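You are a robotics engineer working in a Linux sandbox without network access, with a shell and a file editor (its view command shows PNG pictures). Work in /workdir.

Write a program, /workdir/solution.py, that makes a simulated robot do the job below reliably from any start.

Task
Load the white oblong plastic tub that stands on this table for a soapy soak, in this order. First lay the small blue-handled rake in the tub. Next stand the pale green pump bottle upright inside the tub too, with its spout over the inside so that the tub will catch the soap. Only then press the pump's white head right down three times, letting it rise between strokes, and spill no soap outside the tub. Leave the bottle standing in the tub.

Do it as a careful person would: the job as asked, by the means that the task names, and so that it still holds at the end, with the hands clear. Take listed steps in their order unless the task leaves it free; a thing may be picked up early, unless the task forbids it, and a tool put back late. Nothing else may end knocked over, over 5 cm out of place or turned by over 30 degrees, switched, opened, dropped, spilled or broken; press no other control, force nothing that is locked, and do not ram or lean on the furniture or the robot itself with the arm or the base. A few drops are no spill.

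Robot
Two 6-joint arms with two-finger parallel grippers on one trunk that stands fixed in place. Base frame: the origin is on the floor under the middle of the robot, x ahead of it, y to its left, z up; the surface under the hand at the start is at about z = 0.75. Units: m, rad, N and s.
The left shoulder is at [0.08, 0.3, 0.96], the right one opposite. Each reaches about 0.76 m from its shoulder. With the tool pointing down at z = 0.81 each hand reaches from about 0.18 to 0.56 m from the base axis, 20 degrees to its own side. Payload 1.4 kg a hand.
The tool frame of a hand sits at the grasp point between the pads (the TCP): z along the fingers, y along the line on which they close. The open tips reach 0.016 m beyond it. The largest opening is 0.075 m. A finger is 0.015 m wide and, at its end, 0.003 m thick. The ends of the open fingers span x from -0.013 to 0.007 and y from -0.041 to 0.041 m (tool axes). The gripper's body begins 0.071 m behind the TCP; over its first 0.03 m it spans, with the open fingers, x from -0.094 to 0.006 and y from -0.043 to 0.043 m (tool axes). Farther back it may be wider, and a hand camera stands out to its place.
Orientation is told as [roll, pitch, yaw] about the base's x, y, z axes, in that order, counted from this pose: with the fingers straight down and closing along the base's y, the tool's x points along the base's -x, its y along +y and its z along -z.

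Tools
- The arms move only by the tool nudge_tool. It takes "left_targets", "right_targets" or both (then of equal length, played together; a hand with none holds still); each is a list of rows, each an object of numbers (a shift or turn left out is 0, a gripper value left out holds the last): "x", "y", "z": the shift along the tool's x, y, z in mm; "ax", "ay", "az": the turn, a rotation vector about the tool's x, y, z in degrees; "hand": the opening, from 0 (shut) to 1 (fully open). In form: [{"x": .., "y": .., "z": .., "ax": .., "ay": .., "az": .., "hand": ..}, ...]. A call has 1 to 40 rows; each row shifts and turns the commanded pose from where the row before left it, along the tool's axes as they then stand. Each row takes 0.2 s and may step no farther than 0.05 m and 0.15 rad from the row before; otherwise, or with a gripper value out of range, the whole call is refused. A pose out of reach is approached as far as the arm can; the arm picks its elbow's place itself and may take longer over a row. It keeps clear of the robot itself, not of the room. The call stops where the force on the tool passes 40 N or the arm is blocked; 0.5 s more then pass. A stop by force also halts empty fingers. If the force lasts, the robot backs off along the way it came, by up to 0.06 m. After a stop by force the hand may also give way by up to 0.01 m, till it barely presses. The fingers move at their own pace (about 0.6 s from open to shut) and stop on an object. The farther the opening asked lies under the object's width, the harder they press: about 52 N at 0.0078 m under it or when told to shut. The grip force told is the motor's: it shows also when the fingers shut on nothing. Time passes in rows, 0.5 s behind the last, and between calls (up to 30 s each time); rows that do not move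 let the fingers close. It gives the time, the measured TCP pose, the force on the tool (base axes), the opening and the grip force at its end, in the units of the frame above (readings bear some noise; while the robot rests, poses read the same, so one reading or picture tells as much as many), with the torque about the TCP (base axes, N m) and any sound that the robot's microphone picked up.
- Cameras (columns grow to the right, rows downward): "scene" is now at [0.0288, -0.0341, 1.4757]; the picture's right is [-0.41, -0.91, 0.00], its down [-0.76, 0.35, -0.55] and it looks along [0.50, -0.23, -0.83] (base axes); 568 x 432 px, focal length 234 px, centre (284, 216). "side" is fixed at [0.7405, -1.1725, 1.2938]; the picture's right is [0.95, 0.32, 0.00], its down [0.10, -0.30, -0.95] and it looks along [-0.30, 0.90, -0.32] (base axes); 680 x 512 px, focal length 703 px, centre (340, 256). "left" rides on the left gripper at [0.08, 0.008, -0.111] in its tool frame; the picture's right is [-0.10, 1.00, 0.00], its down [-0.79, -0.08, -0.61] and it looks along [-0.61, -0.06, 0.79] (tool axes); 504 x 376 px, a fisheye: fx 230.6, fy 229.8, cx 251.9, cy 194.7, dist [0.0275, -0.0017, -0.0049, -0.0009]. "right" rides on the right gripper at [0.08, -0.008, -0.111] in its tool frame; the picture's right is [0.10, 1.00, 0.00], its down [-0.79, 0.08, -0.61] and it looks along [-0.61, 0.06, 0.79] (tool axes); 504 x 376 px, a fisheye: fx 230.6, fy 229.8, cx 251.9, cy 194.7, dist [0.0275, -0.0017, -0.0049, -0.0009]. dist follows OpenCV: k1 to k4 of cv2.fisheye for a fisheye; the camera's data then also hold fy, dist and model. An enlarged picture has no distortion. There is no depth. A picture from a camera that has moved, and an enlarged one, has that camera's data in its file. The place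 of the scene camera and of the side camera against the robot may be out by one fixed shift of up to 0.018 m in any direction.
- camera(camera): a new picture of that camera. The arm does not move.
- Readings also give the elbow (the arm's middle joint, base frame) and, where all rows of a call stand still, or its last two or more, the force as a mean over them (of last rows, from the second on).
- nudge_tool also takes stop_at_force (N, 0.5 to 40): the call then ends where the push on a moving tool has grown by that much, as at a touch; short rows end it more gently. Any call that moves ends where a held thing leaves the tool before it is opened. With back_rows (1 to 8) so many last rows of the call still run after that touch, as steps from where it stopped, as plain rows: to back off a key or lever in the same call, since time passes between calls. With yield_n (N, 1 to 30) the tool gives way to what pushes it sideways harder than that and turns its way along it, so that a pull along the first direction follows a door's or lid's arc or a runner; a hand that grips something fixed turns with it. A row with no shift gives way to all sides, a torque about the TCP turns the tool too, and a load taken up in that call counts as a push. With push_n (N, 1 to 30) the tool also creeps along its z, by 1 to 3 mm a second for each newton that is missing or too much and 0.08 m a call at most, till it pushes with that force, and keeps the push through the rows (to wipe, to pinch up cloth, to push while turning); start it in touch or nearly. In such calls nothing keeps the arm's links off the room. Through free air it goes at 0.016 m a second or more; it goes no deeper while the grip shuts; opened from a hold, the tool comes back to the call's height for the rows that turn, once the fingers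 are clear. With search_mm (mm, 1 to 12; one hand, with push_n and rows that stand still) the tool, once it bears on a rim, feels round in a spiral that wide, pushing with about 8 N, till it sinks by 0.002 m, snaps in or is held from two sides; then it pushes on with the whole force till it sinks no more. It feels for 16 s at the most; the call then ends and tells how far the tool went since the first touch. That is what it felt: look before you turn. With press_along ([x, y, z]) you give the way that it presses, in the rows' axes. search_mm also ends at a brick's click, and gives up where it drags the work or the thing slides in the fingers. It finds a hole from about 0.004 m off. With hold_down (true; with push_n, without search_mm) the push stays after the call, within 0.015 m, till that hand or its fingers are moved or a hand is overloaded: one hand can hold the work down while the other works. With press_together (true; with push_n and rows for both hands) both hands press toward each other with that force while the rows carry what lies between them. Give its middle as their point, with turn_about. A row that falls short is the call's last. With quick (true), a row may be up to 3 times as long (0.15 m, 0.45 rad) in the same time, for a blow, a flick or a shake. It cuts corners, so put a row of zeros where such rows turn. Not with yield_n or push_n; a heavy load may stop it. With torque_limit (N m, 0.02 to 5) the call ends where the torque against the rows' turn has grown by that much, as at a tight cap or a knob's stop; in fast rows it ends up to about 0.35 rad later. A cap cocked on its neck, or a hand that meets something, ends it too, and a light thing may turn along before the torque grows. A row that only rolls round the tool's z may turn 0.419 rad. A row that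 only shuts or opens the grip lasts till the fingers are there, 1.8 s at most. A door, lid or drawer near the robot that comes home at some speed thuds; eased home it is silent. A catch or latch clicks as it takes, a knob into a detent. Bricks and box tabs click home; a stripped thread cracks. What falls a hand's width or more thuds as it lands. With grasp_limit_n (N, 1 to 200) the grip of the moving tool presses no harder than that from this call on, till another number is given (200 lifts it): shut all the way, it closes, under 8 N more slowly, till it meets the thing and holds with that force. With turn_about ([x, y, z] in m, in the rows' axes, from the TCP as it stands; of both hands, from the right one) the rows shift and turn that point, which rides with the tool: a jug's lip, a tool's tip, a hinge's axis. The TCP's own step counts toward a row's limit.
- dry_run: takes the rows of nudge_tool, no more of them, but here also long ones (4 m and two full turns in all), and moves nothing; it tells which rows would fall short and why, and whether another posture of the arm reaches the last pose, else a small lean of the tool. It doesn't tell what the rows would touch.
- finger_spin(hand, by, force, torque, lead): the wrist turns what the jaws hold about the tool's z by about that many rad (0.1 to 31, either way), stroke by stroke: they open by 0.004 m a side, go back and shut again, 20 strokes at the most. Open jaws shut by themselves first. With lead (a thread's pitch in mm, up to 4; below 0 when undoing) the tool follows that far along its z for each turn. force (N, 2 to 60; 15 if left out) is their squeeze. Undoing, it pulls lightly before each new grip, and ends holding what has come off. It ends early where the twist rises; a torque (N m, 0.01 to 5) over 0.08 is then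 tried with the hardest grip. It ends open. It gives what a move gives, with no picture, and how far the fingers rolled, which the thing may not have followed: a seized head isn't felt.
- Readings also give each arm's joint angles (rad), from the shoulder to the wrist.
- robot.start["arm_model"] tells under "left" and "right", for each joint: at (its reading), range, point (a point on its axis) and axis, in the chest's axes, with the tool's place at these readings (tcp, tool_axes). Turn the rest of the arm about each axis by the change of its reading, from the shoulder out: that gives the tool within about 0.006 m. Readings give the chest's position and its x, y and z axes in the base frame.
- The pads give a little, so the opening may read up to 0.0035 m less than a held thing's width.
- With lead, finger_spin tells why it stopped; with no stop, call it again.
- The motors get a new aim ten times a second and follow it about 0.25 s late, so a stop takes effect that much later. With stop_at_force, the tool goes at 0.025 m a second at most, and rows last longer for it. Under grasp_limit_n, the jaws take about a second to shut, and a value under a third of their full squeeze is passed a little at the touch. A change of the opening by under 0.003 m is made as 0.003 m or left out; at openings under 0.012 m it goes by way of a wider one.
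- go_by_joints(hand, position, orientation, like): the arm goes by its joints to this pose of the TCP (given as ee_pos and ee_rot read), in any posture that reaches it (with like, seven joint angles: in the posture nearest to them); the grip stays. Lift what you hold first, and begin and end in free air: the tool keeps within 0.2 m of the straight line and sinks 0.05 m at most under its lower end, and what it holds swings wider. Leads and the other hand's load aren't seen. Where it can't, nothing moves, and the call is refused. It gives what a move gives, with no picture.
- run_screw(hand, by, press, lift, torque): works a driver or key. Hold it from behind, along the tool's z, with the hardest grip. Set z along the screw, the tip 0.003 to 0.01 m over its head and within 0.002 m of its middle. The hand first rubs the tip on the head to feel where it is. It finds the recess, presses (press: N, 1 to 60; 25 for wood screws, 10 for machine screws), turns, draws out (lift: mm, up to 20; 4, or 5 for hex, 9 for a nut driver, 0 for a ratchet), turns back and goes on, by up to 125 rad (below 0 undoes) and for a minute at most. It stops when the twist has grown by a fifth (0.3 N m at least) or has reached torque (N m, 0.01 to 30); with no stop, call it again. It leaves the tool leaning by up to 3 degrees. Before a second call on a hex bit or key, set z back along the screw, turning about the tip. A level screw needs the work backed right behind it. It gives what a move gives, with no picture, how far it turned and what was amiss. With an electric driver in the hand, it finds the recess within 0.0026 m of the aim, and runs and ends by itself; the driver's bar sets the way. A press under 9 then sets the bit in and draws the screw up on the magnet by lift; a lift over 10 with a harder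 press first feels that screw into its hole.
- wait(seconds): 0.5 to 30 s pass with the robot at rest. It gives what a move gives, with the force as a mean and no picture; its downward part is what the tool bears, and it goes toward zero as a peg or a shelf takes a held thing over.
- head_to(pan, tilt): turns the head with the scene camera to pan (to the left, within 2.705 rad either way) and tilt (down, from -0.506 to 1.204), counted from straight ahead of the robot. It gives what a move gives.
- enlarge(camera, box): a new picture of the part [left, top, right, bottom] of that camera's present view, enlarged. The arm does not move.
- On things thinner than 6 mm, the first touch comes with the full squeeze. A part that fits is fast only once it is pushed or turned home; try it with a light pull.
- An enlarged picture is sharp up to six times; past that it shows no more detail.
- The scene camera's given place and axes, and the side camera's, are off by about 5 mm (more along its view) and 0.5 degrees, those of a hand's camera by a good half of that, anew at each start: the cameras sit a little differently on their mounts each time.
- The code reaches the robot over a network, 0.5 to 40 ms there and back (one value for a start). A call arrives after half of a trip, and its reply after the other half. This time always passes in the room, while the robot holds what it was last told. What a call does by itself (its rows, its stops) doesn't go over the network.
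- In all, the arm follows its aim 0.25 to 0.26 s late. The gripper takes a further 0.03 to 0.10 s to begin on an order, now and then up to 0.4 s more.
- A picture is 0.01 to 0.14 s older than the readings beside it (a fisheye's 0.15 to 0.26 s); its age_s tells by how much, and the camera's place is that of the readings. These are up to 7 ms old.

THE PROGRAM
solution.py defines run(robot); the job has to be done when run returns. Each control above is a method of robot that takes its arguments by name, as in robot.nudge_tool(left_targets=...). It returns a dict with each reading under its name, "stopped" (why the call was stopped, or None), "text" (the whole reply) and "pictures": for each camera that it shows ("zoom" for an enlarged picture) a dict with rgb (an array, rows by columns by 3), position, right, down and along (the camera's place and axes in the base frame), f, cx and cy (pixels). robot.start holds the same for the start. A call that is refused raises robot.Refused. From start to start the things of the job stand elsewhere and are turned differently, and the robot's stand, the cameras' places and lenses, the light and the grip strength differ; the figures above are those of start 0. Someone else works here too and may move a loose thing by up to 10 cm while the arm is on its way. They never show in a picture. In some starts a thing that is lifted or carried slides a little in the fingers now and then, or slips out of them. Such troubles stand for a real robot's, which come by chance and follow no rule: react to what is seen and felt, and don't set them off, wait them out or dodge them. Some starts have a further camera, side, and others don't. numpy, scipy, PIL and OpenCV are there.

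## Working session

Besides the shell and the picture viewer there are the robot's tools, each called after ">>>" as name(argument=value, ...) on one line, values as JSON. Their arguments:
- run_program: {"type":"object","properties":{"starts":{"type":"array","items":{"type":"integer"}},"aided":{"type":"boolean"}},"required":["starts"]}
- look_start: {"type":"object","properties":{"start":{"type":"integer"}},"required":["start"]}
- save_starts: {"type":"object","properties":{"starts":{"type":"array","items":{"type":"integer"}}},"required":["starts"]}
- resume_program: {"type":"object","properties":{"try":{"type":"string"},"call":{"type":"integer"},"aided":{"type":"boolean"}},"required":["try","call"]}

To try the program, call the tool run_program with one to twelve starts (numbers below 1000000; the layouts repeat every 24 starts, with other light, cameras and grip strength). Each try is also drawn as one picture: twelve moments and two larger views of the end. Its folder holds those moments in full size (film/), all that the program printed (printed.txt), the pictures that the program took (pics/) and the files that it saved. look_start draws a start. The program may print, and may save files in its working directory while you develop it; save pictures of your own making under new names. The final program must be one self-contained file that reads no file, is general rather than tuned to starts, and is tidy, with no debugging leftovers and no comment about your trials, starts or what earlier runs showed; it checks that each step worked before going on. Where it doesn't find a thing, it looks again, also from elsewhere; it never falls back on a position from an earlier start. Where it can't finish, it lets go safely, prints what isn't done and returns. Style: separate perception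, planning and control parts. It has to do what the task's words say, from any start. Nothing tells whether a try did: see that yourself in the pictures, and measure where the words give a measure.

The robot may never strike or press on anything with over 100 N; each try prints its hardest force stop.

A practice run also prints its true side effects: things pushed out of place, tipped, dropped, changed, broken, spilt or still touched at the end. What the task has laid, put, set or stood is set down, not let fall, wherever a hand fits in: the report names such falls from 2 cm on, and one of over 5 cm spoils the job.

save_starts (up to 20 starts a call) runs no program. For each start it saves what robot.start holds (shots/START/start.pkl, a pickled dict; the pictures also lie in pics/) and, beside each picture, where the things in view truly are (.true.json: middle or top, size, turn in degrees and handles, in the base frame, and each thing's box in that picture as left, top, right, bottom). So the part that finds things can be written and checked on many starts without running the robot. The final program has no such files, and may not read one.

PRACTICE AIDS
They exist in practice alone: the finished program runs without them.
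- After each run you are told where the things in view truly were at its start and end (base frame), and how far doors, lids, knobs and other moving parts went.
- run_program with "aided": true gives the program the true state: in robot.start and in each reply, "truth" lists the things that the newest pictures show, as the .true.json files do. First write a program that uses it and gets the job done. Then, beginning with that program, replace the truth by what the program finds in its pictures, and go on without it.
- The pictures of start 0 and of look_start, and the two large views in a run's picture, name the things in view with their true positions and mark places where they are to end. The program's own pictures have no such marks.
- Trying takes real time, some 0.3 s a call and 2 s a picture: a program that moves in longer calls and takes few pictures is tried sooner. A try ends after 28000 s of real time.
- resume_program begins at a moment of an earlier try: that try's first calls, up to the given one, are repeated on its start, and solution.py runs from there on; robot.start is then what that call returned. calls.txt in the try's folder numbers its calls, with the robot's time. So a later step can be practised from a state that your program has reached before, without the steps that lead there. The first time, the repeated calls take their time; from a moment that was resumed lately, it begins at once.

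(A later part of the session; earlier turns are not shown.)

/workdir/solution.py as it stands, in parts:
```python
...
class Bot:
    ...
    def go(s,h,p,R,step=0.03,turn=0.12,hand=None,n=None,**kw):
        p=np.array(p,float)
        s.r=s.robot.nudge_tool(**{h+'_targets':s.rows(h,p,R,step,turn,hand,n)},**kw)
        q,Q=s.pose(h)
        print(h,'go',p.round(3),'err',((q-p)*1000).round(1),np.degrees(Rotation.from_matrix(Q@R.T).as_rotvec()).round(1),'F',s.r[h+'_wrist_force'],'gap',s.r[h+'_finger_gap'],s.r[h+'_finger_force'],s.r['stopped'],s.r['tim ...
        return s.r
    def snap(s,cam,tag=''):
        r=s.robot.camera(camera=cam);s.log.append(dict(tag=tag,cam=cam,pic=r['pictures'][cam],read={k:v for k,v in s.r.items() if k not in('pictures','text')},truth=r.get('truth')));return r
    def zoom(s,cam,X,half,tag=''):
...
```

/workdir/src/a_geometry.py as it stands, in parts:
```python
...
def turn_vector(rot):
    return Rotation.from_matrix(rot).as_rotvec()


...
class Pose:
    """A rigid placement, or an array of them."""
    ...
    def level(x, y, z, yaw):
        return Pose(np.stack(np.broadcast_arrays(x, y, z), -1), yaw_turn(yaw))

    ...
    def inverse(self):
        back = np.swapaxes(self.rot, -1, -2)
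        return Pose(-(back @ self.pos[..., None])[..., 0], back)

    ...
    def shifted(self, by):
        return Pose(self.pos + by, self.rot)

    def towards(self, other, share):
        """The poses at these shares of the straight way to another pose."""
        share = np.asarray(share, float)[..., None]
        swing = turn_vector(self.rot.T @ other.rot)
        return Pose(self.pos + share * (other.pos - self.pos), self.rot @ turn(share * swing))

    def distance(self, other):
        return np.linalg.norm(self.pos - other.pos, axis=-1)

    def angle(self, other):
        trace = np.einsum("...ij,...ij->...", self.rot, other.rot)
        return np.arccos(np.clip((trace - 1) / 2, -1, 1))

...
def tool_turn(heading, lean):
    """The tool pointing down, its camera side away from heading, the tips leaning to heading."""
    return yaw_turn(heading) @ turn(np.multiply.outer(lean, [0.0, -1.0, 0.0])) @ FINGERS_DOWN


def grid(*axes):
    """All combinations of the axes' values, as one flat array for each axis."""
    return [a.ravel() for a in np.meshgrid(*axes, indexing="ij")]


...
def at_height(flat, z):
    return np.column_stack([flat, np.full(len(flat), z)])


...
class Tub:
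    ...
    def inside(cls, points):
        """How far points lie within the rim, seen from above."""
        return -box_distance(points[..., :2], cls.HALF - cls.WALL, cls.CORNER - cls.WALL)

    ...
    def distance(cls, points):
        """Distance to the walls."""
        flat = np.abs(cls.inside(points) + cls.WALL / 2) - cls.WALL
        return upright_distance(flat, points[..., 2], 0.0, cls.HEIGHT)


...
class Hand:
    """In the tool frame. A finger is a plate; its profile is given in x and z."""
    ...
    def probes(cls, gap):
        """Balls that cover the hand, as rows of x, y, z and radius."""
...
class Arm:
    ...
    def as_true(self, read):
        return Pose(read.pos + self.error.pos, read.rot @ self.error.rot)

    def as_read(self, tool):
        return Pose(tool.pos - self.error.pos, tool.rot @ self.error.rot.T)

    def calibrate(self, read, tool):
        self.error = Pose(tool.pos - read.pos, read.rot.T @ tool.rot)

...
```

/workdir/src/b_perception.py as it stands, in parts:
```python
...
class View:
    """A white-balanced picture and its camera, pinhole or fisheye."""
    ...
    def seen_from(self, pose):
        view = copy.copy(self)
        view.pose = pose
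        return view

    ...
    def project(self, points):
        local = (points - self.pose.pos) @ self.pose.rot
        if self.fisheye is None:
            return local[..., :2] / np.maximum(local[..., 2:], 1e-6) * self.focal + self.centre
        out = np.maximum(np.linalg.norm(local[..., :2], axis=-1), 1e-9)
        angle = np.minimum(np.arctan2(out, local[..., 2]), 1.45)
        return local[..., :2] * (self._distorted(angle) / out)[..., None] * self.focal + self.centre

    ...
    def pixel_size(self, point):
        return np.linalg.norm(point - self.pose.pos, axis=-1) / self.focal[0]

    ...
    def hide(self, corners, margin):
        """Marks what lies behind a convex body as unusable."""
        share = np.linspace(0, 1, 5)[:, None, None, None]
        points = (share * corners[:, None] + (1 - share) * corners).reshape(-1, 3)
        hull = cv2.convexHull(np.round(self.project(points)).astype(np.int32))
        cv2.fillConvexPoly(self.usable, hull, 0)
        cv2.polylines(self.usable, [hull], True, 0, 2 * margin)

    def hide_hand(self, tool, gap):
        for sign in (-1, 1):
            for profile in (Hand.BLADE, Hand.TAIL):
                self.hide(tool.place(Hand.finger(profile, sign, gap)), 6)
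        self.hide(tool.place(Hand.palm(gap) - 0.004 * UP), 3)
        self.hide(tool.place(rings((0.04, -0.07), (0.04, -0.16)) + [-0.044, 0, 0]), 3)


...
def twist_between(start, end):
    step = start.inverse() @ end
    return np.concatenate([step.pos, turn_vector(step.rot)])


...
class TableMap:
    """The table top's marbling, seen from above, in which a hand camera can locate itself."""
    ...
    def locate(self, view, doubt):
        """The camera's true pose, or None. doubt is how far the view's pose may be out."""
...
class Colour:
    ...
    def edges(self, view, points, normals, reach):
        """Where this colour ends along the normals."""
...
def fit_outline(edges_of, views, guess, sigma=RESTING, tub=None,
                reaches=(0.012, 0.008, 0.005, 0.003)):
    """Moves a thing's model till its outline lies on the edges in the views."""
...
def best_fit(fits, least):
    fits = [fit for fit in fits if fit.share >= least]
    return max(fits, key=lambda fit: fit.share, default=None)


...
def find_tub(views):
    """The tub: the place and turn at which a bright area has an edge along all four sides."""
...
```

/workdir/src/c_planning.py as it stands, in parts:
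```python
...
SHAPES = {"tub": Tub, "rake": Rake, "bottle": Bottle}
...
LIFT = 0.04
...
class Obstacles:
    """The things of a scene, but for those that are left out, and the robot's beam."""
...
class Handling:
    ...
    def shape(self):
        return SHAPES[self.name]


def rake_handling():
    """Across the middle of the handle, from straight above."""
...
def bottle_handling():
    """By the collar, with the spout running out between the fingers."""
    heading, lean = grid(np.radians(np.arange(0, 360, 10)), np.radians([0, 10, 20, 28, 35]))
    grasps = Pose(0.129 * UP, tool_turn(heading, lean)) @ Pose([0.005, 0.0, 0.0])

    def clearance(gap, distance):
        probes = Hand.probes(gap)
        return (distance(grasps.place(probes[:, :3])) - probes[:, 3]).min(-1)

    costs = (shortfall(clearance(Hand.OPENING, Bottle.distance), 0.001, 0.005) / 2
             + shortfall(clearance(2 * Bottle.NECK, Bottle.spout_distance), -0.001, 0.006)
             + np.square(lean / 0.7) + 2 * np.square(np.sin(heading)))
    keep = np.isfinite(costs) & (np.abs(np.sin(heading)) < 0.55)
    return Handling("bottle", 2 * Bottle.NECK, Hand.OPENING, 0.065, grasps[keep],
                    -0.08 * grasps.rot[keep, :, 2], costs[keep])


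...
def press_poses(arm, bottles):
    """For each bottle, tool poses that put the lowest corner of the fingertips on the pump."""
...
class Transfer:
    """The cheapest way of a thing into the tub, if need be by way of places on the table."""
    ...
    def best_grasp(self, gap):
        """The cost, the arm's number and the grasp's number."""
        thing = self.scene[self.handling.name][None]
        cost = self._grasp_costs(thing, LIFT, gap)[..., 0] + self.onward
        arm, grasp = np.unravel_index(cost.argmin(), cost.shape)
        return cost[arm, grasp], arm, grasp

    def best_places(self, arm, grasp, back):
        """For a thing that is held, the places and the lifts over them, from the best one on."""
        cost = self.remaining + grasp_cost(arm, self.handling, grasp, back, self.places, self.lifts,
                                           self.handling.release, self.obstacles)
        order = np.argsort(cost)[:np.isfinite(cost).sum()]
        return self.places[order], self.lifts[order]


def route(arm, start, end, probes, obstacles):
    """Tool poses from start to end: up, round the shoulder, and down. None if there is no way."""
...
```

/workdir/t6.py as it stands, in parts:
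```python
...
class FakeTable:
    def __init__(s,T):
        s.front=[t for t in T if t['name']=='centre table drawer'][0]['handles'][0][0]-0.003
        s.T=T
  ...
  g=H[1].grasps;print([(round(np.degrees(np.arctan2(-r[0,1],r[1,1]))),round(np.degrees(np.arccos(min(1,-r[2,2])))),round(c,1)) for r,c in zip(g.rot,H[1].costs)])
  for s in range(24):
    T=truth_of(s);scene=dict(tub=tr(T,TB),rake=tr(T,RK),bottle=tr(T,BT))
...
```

```bash
cd /workdir; python - <<'E'
p='src/c_planning.py';s=open(p).read()
s=s.replace('''    heading, lean = grid(np.radians(np.arange(0, 360, 10)), np.radians([0, 10, 20, 28, 35]))
''','''    heading, lean = grid(np.radians([-10, 0, 10, 150, 160, 170, 180, 190, 200, 210]),
                         np.radians([0, 10, 20, 28, 35]))
''')
s=s.replace("    keep = np.isfinite(costs) & (np.abs(np.sin(heading)) < 0.55)\n","    keep = np.isfinite(costs)\n")
open(p,'w').write(s)
p='t6.py';s=open(p).read()
s=s.replace("if t['name']=='centre table drawer'][0]","if 'top' in t['name'] and 'table drawer' in t['name'] or t['name']=='centre table drawer'][0]")
s=s.replace("for s in range(24):","for s in range(9,24):")
open(p,'w').write(s)
E
cat > src/d_control.py <<'E'


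# ======================================================================================
# Control
# ======================================================================================

class Upset(Exception):
    """Things are not as planned. The job goes on from a new survey."""


class Stuck(Exception):
    """The job cannot be finished."""


class Rig:
    """The robot and its newest readings."""

    def __init__(self, robot):
        self.robot, self.readings = robot, dict(robot.start)

    def call(self, control, **arguments):
        try:
            reply = getattr(self.robot, control)(**arguments)
        except self.robot.Refused as refusal:
            raise Upset(f"{control} was refused: {refusal}") from None
        self.readings.update(reply)
        trace("call", control, arguments, reply)  #DBG
        return reply

    def picture(self, camera):
        return View(self.call("camera", camera=camera)["pictures"][camera])


class Head:
    """The head camera, whose frame is that of the map."""

    def __init__(self, rig):
        self.rig, self.whole, self.raised = rig, None, 0.0

    def _corrected(self, view):
        return view.seen_from(view.pose.shifted(self.raised * UP))

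    def face_table(self):
        self.rig.call("head_to", pan=0.0, tilt=1.05)
        self.rig.call("wait", seconds=0.5)

    def look(self):
        self.whole = self._corrected(self.rig.picture("scene"))
        return self.whole

    def zoom(self, point, radius):
        """An enlarged view of what lies within this distance of a point."""
        size = np.array(self.whole.grey.shape[::-1])
        half = np.minimum(radius / self.whole.pixel_size(point) * np.array([4 / 3, 1]), size / 2 - 2)
        centre = np.clip(self.whole.project(point), half + 1, size - half - 1)
        box = [int(v) for v in (*(centre - half), *(centre + half))]
        reply = self.rig.call("enlarge", camera="scene", box=box)
        return self._corrected(View(reply["pictures"]["zoom"]))


class Limb:
    """One arm with its gripper and camera. Poses are in the frame of the map."""
    BRISK, GENTLE, CREEP = 0.03, 0.015, 0.005

    def __init__(self, rig, side):
        self.rig, self.side, self.arm = rig, side, Arm(side)
        self.doubt = 0.03
        self.rest = Pose([0.28, 0.52 * self.arm.sign, 0.98], tool_turn(0.8 * self.arm.sign, 0.2))

    def _reading(self, name):
        return self.rig.readings[f"{self.side}_{name}"]

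    @property
    def read(self):
        rot = Rotation.from_euler("xyz", self._reading("ee_rot")).as_matrix() @ FINGERS_DOWN
        return Pose(self._reading("ee_pos"), rot)

    @property
    def tool(self):
        return self.arm.as_true(self.read)

    @property
    def gap(self):
        return self._reading("finger_gap")

    @property
    def force(self):
        return np.array(self._reading("wrist_force"))

    def _send(self, rows, **options):
        """Runs the rows. Tells why they were stopped, or None."""
        for first in range(0, len(rows), 40):
            reply = self.rig.call("nudge_tool", **{f"{self.side}_targets": rows[first:first + 40]},
                                  **options)
            if reply["stopped"]:
                return reply["stopped"]
        return None

    def _rows(self, way, step):
        """Rows that lead the tool along the poses of a way, in even steps."""
        way = self.arm.as_read(way)
        progress = np.concatenate([[0], np.cumsum(np.maximum.reduce([
            way[1:].distance(way[:-1]) / step, way[1:].angle(way[:-1]) / min(0.13, 6 * step),
            np.full(len(way) - 1, 1e-6)]))])
        at = np.interp(np.linspace(0, progress[-1], int(np.ceil(progress[-1])) + 1), progress,
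                       np.arange(len(way)))
        index = np.minimum(at.astype(int), len(way) - 2)
        poses = [way[k].towards(way[k + 1], share) for k, share in zip(index, at - index)]
        twists = [twist_between(a, b) * np.repeat([1000, 180 / np.pi], 3)
                  for a, b in zip(poses, poses[1:])]
        return [dict(zip(("x", "y", "z", "ax", "ay", "az"), map(float, twist))) for twist in twists]

    def follow(self, way, step=BRISK, **options):
        stopped = self._send(self._rows(way, step) + [{"x": 0.0}], **options)
        if stopped:
            raise Upset(f"the {self.side} arm was stopped: {stopped}")

    def straight(self, target, step=GENTLE, **options):
        self.follow(self.tool.towards(target, np.array([0.0, 1.0])), step, **options)

    def touch(self, target, force):
        """Creeps to the target. Tells whether it was stopped on the way."""
        rows = self._rows(self.tool.towards(target, np.array([0.0, 1.0])), self.CREEP)
        return self._send(rows, stop_at_force=force) is not None

    def settle(self, target, tolerance=0.002):
        """The soft joints stop short of their aim, so the rest of the way is asked for again."""
        for _ in range(4):
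            if self.tool.distance(target) < tolerance and self.tool.angle(target) < 10 * tolerance:
                break
            self.straight(target)

    def travel(self, target, obstacles, load=np.zeros((0, 4)), step=BRISK):
        """Goes round the obstacles to the target. Tells whether there was a way."""
        way = route(self.arm, self.tool, target, np.concatenate([Hand.probes(self.gap), load]),
                    obstacles)
        if way is not None:
            self.follow(way, step)
        return way is not None

    def set_gap(self, gap, **options):
        self._send([{"hand": float(gap / Hand.OPENING)}, {"x": 0.0}], **options)

    def look(self, table, *hidden):
        """A view of the hand's camera. Where the camera finds itself, the arm is calibrated."""
        view = self.rig.picture(self.side)
        view.hide_hand(self.read, self.gap)
        mount = self.read.inverse() @ view.pose
        view = view.seen_from(self.tool @ mount)
        bare = view.seen_from(view.pose)
        bare.usable = view.usable.copy()
        for corners in hidden:
            bare.hide(corners, 4)
        camera = table.locate(bare, self.doubt)
        note("look", self.side, camera is not None, getattr(table, "debug", None))  #DBG
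        if camera is not None:
            self.arm.calibrate(self.read, camera @ mount.inverse())
            self.doubt = 0.015
        note("  error", (1000 * self.arm.error.pos).round(1), np.degrees(turn_vector(self.arm.error.rot)).round(1), "tool", show(self.tool))  #DBG
        return view.seen_from(self.tool @ mount)
E
cat > src/e_job.py <<'E'


# ======================================================================================
# The job
# ======================================================================================

EDGES = {"tub": tub_edges, "rake": rake_edges, "bottle": bottle_edges}


class Job:
    def __init__(self, robot):
        self.rig = Rig(robot)
        self.head = Head(self.rig)
        self.limbs = [Limb(self.rig, side) for side in SIDES]
        self.arms = [limb.arm for limb in self.limbs]
        self.scene = {}
        self.table = None
        self.strokes = 0

    # ---- looking

    def park(self):
        for limb in self.limbs:
            if limb.tool.distance(limb.rest) > 0.05:
                if not limb.travel(limb.rest, Obstacles(self.scene)):
                    raise Stuck("no way back")

    def survey(self):
        self.park()
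        whole = self.head.look()
        halves = [self.head.zoom(np.array([0.42, y, TABLE_Z]), 0.26) for y in (0.2, -0.17)]
        tub = find_tub(halves)
        view = self.head.zoom(tub.pose.pos + 0.04 * UP, 0.18)
        tub = fit_outline(tub_edges, [view], tub.pose, LEVEL)
        if self.table is None:
            self.head.raised = TABLE_Z - tub.pose.pos[2]
            whole, view, *halves = [v.seen_from(v.pose.shifted(self.head.raised * UP))
                                    for v in (whole, view, *halves)]
        tub = fit_outline(tub_edges, [view], Pose.level(*tub.pose.pos[:2], TABLE_Z, tub.pose.yaw)).pose
        self.table = TableMap([whole, *halves])
        self.scene["tub"] = tub
        for name, find, orient in (("bottle", find_bottle, with_spout), ("rake", find_rake, with_tines)):
            fit = best_fit([f for f in (find(half, tub) for half in halves) if f], 0.5)
            if fit is None:
                note("not found", name)  #DBG
                continue
            view = self.head.zoom(fit.pose.pos + SHAPES[name].HEIGHT / 2 * UP, 0.13)
            self.scene[name] = orient(view, fit_outline(EDGES[name], [view], fit.pose, tub=tub).pose)
        note("survey", {k: show(v) for k, v in self.scene.items()})  #DBG

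    def refit(self, name, view):
        fit = fit_outline(EDGES[name], [view], self.scene[name], tub=self.scene["tub"])
        note("  refit", name, show(fit.pose), round(fit.share, 2), len(fit.edges.points), (1000 * (fit.pose.pos - self.scene[name].pos)).round(1))  #DBG
        keep("refit " + name, view, fit)  #DBG
        if fit.share < 0.5:
            raise Upset(f"the {name} is not where it was")
        self.scene[name] = fit.pose

    # ---- moving things

    def in_tub(self, name):
        return Tub.inside(self.scene["tub"].local(self.scene[name].pos[None]))[0] > 0

    def pick(self, limb, handling, grasp, back):
        name = handling.name
        limb.set_gap(handling.opening)
        if not limb.travel(self.scene[name] @ grasp.shifted(back), Obstacles(self.scene)):
            raise Upset("no way")
        self.refit(name, limb.look(self.table))
        limb.settle(self.scene[name] @ grasp.shifted(back), 0.005)
        limb.straight(self.scene[name] @ grasp.shifted(0.4 * back))
        self.refit(name, limb.look(self.table))
        limb.straight(self.scene[name] @ grasp, stop_at_force=20)
        limb.settle(self.scene[name] @ grasp)
        note("at grasp", show(grasp.inverse() @ self.scene[name].inverse() @ limb.tool))  #DBG
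        limb.set_gap(0.0)
        note("gap", limb.gap)  #DBG
        held = limb.tool.inverse() @ self.scene[name]
        limb.straight(limb.tool.shifted(LIFT * UP))
        return self.held(limb, handling, held)[1]

    def held(self, limb, handling, held):
        if abs(limb.gap - handling.width) > 0.006:
            raise Upset("not held")
        view = limb.look(self.table, (limb.tool @ held).place(handling.shape.BODY[::7]))
        fit = fit_outline(EDGES[handling.name], [view], limb.tool @ held, HELD)
        new = limb.tool.inverse() @ fit.pose
        note("  held", show(fit.pose), round(fit.share, 2), len(fit.edges.points), (twist_between(held, new) * [1000, 1000, 1000, 57, 57, 57]).round(1))  #DBG
        keep("held", view, fit)  #DBG
        return view, new

    def move(self, handling):
        name = handling.name
        transfer = Transfer(handling, self.scene, self.table, self.arms)
        cost, arm, k = transfer.best_grasp(handling.opening)
        note("plan", name, cost, arm, k, show(handling.grasps[k]))  #DBG
        limb, back = self.limbs[arm], handling.backs[k]
        held = self.pick(limb, handling, handling.grasps[k], back)
        places, lifts = transfer.best_places(limb.arm, held.inverse(), back)
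        load = at_height(held.place(handling.shape.PROBES), 0.0)
        for place, lift in zip(places[:20], lifts):
            if limb.travel(place.shifted(lift * UP) @ held.inverse(), transfer.obstacles, load, 0.02):
                break
        else:
            raise Stuck("no way")
        note("place", show(place), lift)  #DBG
        view, held = self.held(limb, handling, held)
        if lift > LIFT:
            local = self.scene["tub"].inverse() @ place
            self.refit("tub", view)
            place = self.scene["tub"] @ local
        limb.settle(place.shifted(lift * UP) @ held.inverse(), 0.004)
        limb.straight(place.shifted(0.02 * UP) @ held.inverse())
        view, held = self.held(limb, handling, held)
        limb.settle(place.shifted(0.01 * UP) @ held.inverse(), 0.003)
        touched = limb.touch(place.shifted(-0.003 * UP) @ held.inverse(), 12)
        note("down", touched, show(limb.tool @ held), limb.force)  #DBG
        self.scene[name] = place
        limb.set_gap(handling.release)
        limb.straight(place @ held.inverse().shifted(back))
        self.refit(name, limb.look(self.table))
        return limb

    def pump(self):
        options = [press_poses(arm, self.scene["bottle"][None]) for arm in self.arms]
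        costs = np.array([cost[0] for _, cost in options])
        arm, k = np.unravel_index(costs.argmin(), costs.shape)
        limb = self.limbs[arm]

        def on_pump():
            return press_poses(limb.arm, self.scene["bottle"][None])[0][0, k]

        limb.set_gap(0.0)
        limb.travel(on_pump().shifted(0.03 * UP), Obstacles(self.scene))
        self.refit("bottle", limb.look(self.table))
        limb.settle(on_pump().shifted(0.012 * UP))
        self.refit("bottle", limb.look(self.table))
        for depth in (0.02, 0.03, 0.04):
            limb.settle(on_pump().shifted(0.006 * UP))
            top = on_pump()
            n = int(round((depth + 0.006) / 0.004))
            for i in range(n):
                limb.straight(limb.tool.shifted(-0.004 * UP))
                self.rig.call("enlarge", camera="scene", box=[0, 0, 40, 30]) if False else None
                note("press", i, (1000 * (limb.tool.pos - top.pos)).round(1), np.degrees(turn_vector(top.rot.T @ limb.tool.rot)).round(1), limb.force)
            limb.look(self.table)
            limb.straight(limb.tool.shifted(n * 0.004 * UP))
        limb.straight(limb.tool.shifted(0.03 * UP))


def run(robot):
    job = Job(robot)
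    try:
        for limb in job.limbs:
            limb.straight(limb.tool.shifted(0.09 * UP), limb.BRISK)
        job.head.face_table()
        for handling in (rake_handling(), bottle_handling()):
            job.survey()
            for _ in range(3):
                job.move(handling)
                if job.in_tub(handling.name):
                    break
                job.survey()
        job.survey()
        job.pump()
        job.survey()
    except (Upset, Stuck) as e:
        print("Not done:", e)
    finally:  #DBG
        dump()  #DBG
E
cat > src/z_debug.py <<'E'
import pickle, time
_LOG = []; _TXT = open("notes.txt", "w"); _NOW = [0.0, 0]
def show(p):
    return f"({p.pos[0]:.4f},{p.pos[1]:.4f},{p.pos[2]:.4f} y{np.degrees(p.yaw):.1f} t{np.degrees(p.tilt):.1f})"
def note(*a):
    print(f"[{_NOW[1]} {_NOW[0]:.1f}]", *a, file=_TXT, flush=True)
def trace(_, control, arguments, reply):
    _NOW[0] = reply.get("time_s", _NOW[0]); _NOW[1] += 1
    _LOG.append(dict(kind="call", n=_NOW[1], control=control, arguments=arguments, reply={k: v for k, v in reply.items() if k != "pictures"}))
    if reply.get("stopped"): note("STOPPED", reply["stopped"], reply["text"][:400])
    if "sound" in reply.get("text", "").lower() or "heard" in reply.get("text", "").lower(): note("SOUND", [l for l in reply["text"].split("\n") if "sound" in l.lower() or "heard" in l.lower()])
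    for t in reply.get("truth") or []:
        if t["name"] in ("brush-cleaning rake", "refill pump bottle", "soaking tub") and "centre" in t and control == "camera":
            note("      truth", t["name"][-6:], t["centre"], t.get("yaw"), t.get("tilt"), t.get("foot_top_z"))
        if t["name"] == "refill bottle's pump" and control == "camera" and abs(t.get("now", 0)) > 0.0005:
            note("      truth pump", t.get("now"))
def keep(tag, view, fit):
    v = {k: x for k, x in vars(view).items() if k not in ("rgb", "grey", "usable", "pose")}
    _LOG.append(dict(kind="fit", n=_NOW[1], tag=tag, view=v, cam=(np.array(view.pose.pos), np.array(view.pose.rot)), rgb=np.clip(view.rgb, 0, 255).astype(np.uint8), usable=view.usable > 0,
                     pose=None if fit is None else (np.array(fit.pose.pos), np.array(fit.pose.rot)), edges=None if fit is None else vars(fit.edges)))
def dump():
    pickle.dump(_LOG, open("log.pkl", "wb"))
E
cat > build.py <<'E'
import glob,sys
final=len(sys.argv)>1 and sys.argv[1]=='final'
s=''.join(open(f).read() for f in sorted(glob.glob('/workdir/src/[a-e]_*.py')))
if final: s=''.join(l for l in s.splitlines(True) if '#DBG' not in l)
else: s+='\n\n'+open('/workdir/src/z_debug.py').read()
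compile(s,'solution.py','exec')
open('/workdir/solution.py','w').write(s);print(len(s.splitlines()),'lines')
E
python build.py; python t6.py 2>&1 | tail -16
```

```text
1492 lines
[(-10, 0, np.float64(0.5)), (-10, 10, np.float64(0.1)), (-10, 20, np.float64(0.3)), (-10, 28, np.float64(0.5)), (-10, 35, np.float64(0.8)), (0, 0, np.float64(0.0)), (0, 10, np.float64(0.1)), (0, 20, np.float64(0.2)), (0, 28, np.float64(0.5)), (0, 35, np.float64(0.8)), (10, 0, np.float64(0.5)), (10, 10, np.float64(0.1)), (10, 20, np.float64(0.3)), (10, 28, np.float64(0.5)), (10, 35, np.float64(0.8)), (150, 0, np.float64(0.6)), (150, 10, np.float64(1.1)), (150, 20, np.float64(1.3)), (150, 28, np.float64(1.7)), (150, 35, np.float64(2.2)), (160, 0, np.float64(0.2)), (160, 10, np.float64(0.3)), (160, 20, np.float64(0.5)), (160, 28, np.float64(1.1)), (170, 0, np.float64(0.1)), (170, 10, np.float64(0.1)), (170, 20, np.float64(0.3)), (170, 28, np.float64(0.5)), (170, 35, np.float64(0.9)), (180, 0, np.float64(0.0)), (180, 10, np.float64(0.1)), (180, 20, np.float64(0.2)), (180, 28, np.float64(0.5)), (180, 35, np.float64(1.5)), (-170, 0, np.float64(0.1)), (-170, 10, np.float64(0.1)), (-170, 20, np.float64(0.3)), (-170, 28, np.float64(0.5)), (-170, 35, np.float64(0.9)), (-160, 0, np.float64(0.2)), (-160, 10, np.float64(0.3)), (-160, 20, np.float64(0.5)), (-160, 28, np.float64(1.1)), (-150, 0, np.float64(0.6)), (-150, 10, np.float64(1.1)), (-150, 20, np.float64(1.3)), (-150, 28, np.float64(1.7)), (-150, 35, np.float64(2.2))]
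9: rR c0.9 l30 i0 z0.90 bL c1.1 l35 i0 z1.00 noz0.059 room0.015 press5 5.7s
10: rL c2.0 l40 i0 z0.97 bL c2.6 l20 i0 z0.92 bR c0.3 l20 i0 z1.01 noz0.058 room0.022 press6 5.0s
11: rL c3.1 l0 i0 z0.81 rR c1.0 l30 i0 z0.90 bL c2.6 l20 i0 z0.92 bR c0.4 l20 i0 z1.01 noz0.072 room0.027 press6 6.4s
12: rL c2.6 l40 i0 z0.90 bR c1.9 l35 i0 z1.00 noz0.072 room0.027 press6 4.6s
13: rL c2.0 l20 i0 z0.90 bR c1.2 l35 i0 z1.00 noz0.058 room0.027 press5 4.2s
14: rL c2.7 l20 i0 z0.87 rR c0.3 l10 i0 z0.90 bL c0.6 l28 i0 z1.00 noz0.058 room0.022 press5 9.2s
15: rR c0.4 l10 i0 z0.90 bR c0.8 l35 i0 z1.00 noz0.072 room0.027 press5 3.6s
16: rR c1.2 l40 i0 z0.97 bL c2.2 l10 i0 z0.92 bR c0.1 l10 i0 z1.01 noz0.072 room0.027 press5 4.3s
17: rR c0.7 l30 i0 z0.93 bR c0.5 l28 i0 z1.00 noz0.058 room0.022 press5 5.4s
18: rL c2.3 l10 i0 z0.84 rR c0.2 l0 i0 z0.90 bL c2.4 l10 i0 z0.92 bR c0.2 l10 i0 z1.01 noz0.072 room0.015 press5 9.8s
19: rR c1.5 l10 i0 z0.90 bL c1.7 l35 i0 z1.00 noz0.058 room0.012 press5 4.6s
20: rL c2.2 l0 i0 z0.96 rR c0.2 l10 i0 z0.90 bL c2.2 l10 i0 z0.92 bR c0.1 l10 i0 z1.01 noz0.072 room0.027 press5 6.8s
21: rR c0.9 l30 i0 z0.90 bL c0.5 l28 i0 z1.00 noz0.058 room0.022 press5 3.8s
22: rL c2.1 l40 i0 z0.97 bR c3.9 l35 i0 z1.02 bR c0.1 l10 i0 z1.01 noz0.058 room0.022 press5 4.8s
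23: rL c1.6 l10 i0 z1.02 bL c3.3 l10 i0 z0.92 bR c1.2 l28 i0 z1.00 noz0.059 room0.016 press7 4.5s
```

>>> run_program(starts=[1], aided=true)

```text
start 1: the program ran to its end; ended at 181 s after 157 calls; force stops 0; side effects: none; picture: runs/006_start1/film.png
truly, at the start (base frame, m): brush-cleaning rake middle [0.366, 0.2, 0.757], turned -24.0 degrees; soaking tub top [0.442, -0.165, 0.753], turned -124.0 degrees; refill pump bottle middle [0.489, 0.057, 0.813], turned 173.0 degrees; refill bottle's pump middle [0.49, 0.068, 0.909], slid to -0.0 (shut 0.0, open 0.013); soaking tub middle [0.442, -0.165, 0.787], turned -124.0 degrees; sponge middle [0.6, 0.4, 0.766]; old toothbrush middle [0.61, 0.165, 0.758], turned -10.0 degrees; lilac hairbrush middle [0.656, 0.31, 0.764], turned 3.0 degrees; top left table drawer middle [0.456, 0.436, 0.619], slid to 0.0 (shut 0.0, open 0.344); top right table drawer middle [0.456, -0.444, 0.619], slid to 0.0 (shut 0.0, open 0.344); mint hairbrush middle [0.726, -0.348, 0.764], turned 6.0 degrees; plastic cup middle [0.755, 0.4, 0.8], turned -90.0 degrees; flat hair tangle middle [0.767, -0.345, 0.782]; centre table drawer middle [0.456, -0.005, 0.618], slid to 0.0 (shut 0.0, open 0.344); pink hairbrush middle [0.729, -0.468, 0.764], turned -5.0 degrees; hair dryer plug middle [0.628, 0.625, 0.791], turned -90.0 degrees
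truly, at the end (base frame, m): brush-cleaning rake middle [0.467, -0.133, 0.761], turned 56.0 degrees; soaking tub top [0.443, -0.165, 0.753], turned -124.0 degrees; refill pump bottle middle [0.405, -0.225, 0.817], turned 145.0 degrees; refill bottle's pump middle [0.411, -0.216, 0.913], slid to -0.0 (shut 0.0, open 0.013); sponge middle [0.6, 0.4, 0.766]; top right table drawer middle [0.456, -0.444, 0.619], slid to 0.0 (shut 0.0, open 0.344); top left table drawer middle [0.456, 0.436, 0.619], slid to 0.0 (shut 0.0, open 0.344); hair dryer plug middle [0.628, 0.625, 0.791], turned -90.0 degrees; soaking tub middle [0.443, -0.165, 0.787], turned -124.0 degrees
truly, parts that move: refill bottle's pump slides from 0 (shut) to 13 (open) mm: -0 at the start, -0 to 13 on the way, -0 at the end; top left table drawer slides from 0 (shut) to 344 (open) mm: 0 at the start, 0 to 0 on the way, 0 at the end; top right table drawer slides from 0 (shut) to 344 (open) mm: 0 at the start, 0 to 0 on the way, 0 at the end; centre table drawer slides from 0 (shut) to 344 (open) mm: 0 at the start, 0 to 0 on the way, 0 at the end; middle left table drawer slides from 0 (shut) to 344 (open) mm: 0 at the start, 0 to 0 on the way, 0 at the end; table cupboard door turns from 0 (shut) to 105 (open) degrees: 0 at the start, 0 to 0 on the way, 0 at the end; middle right table drawer slides from 0 (shut) to 344 (open) mm: 0 at the start, 0 to 0 on the way, 0 at the end
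```

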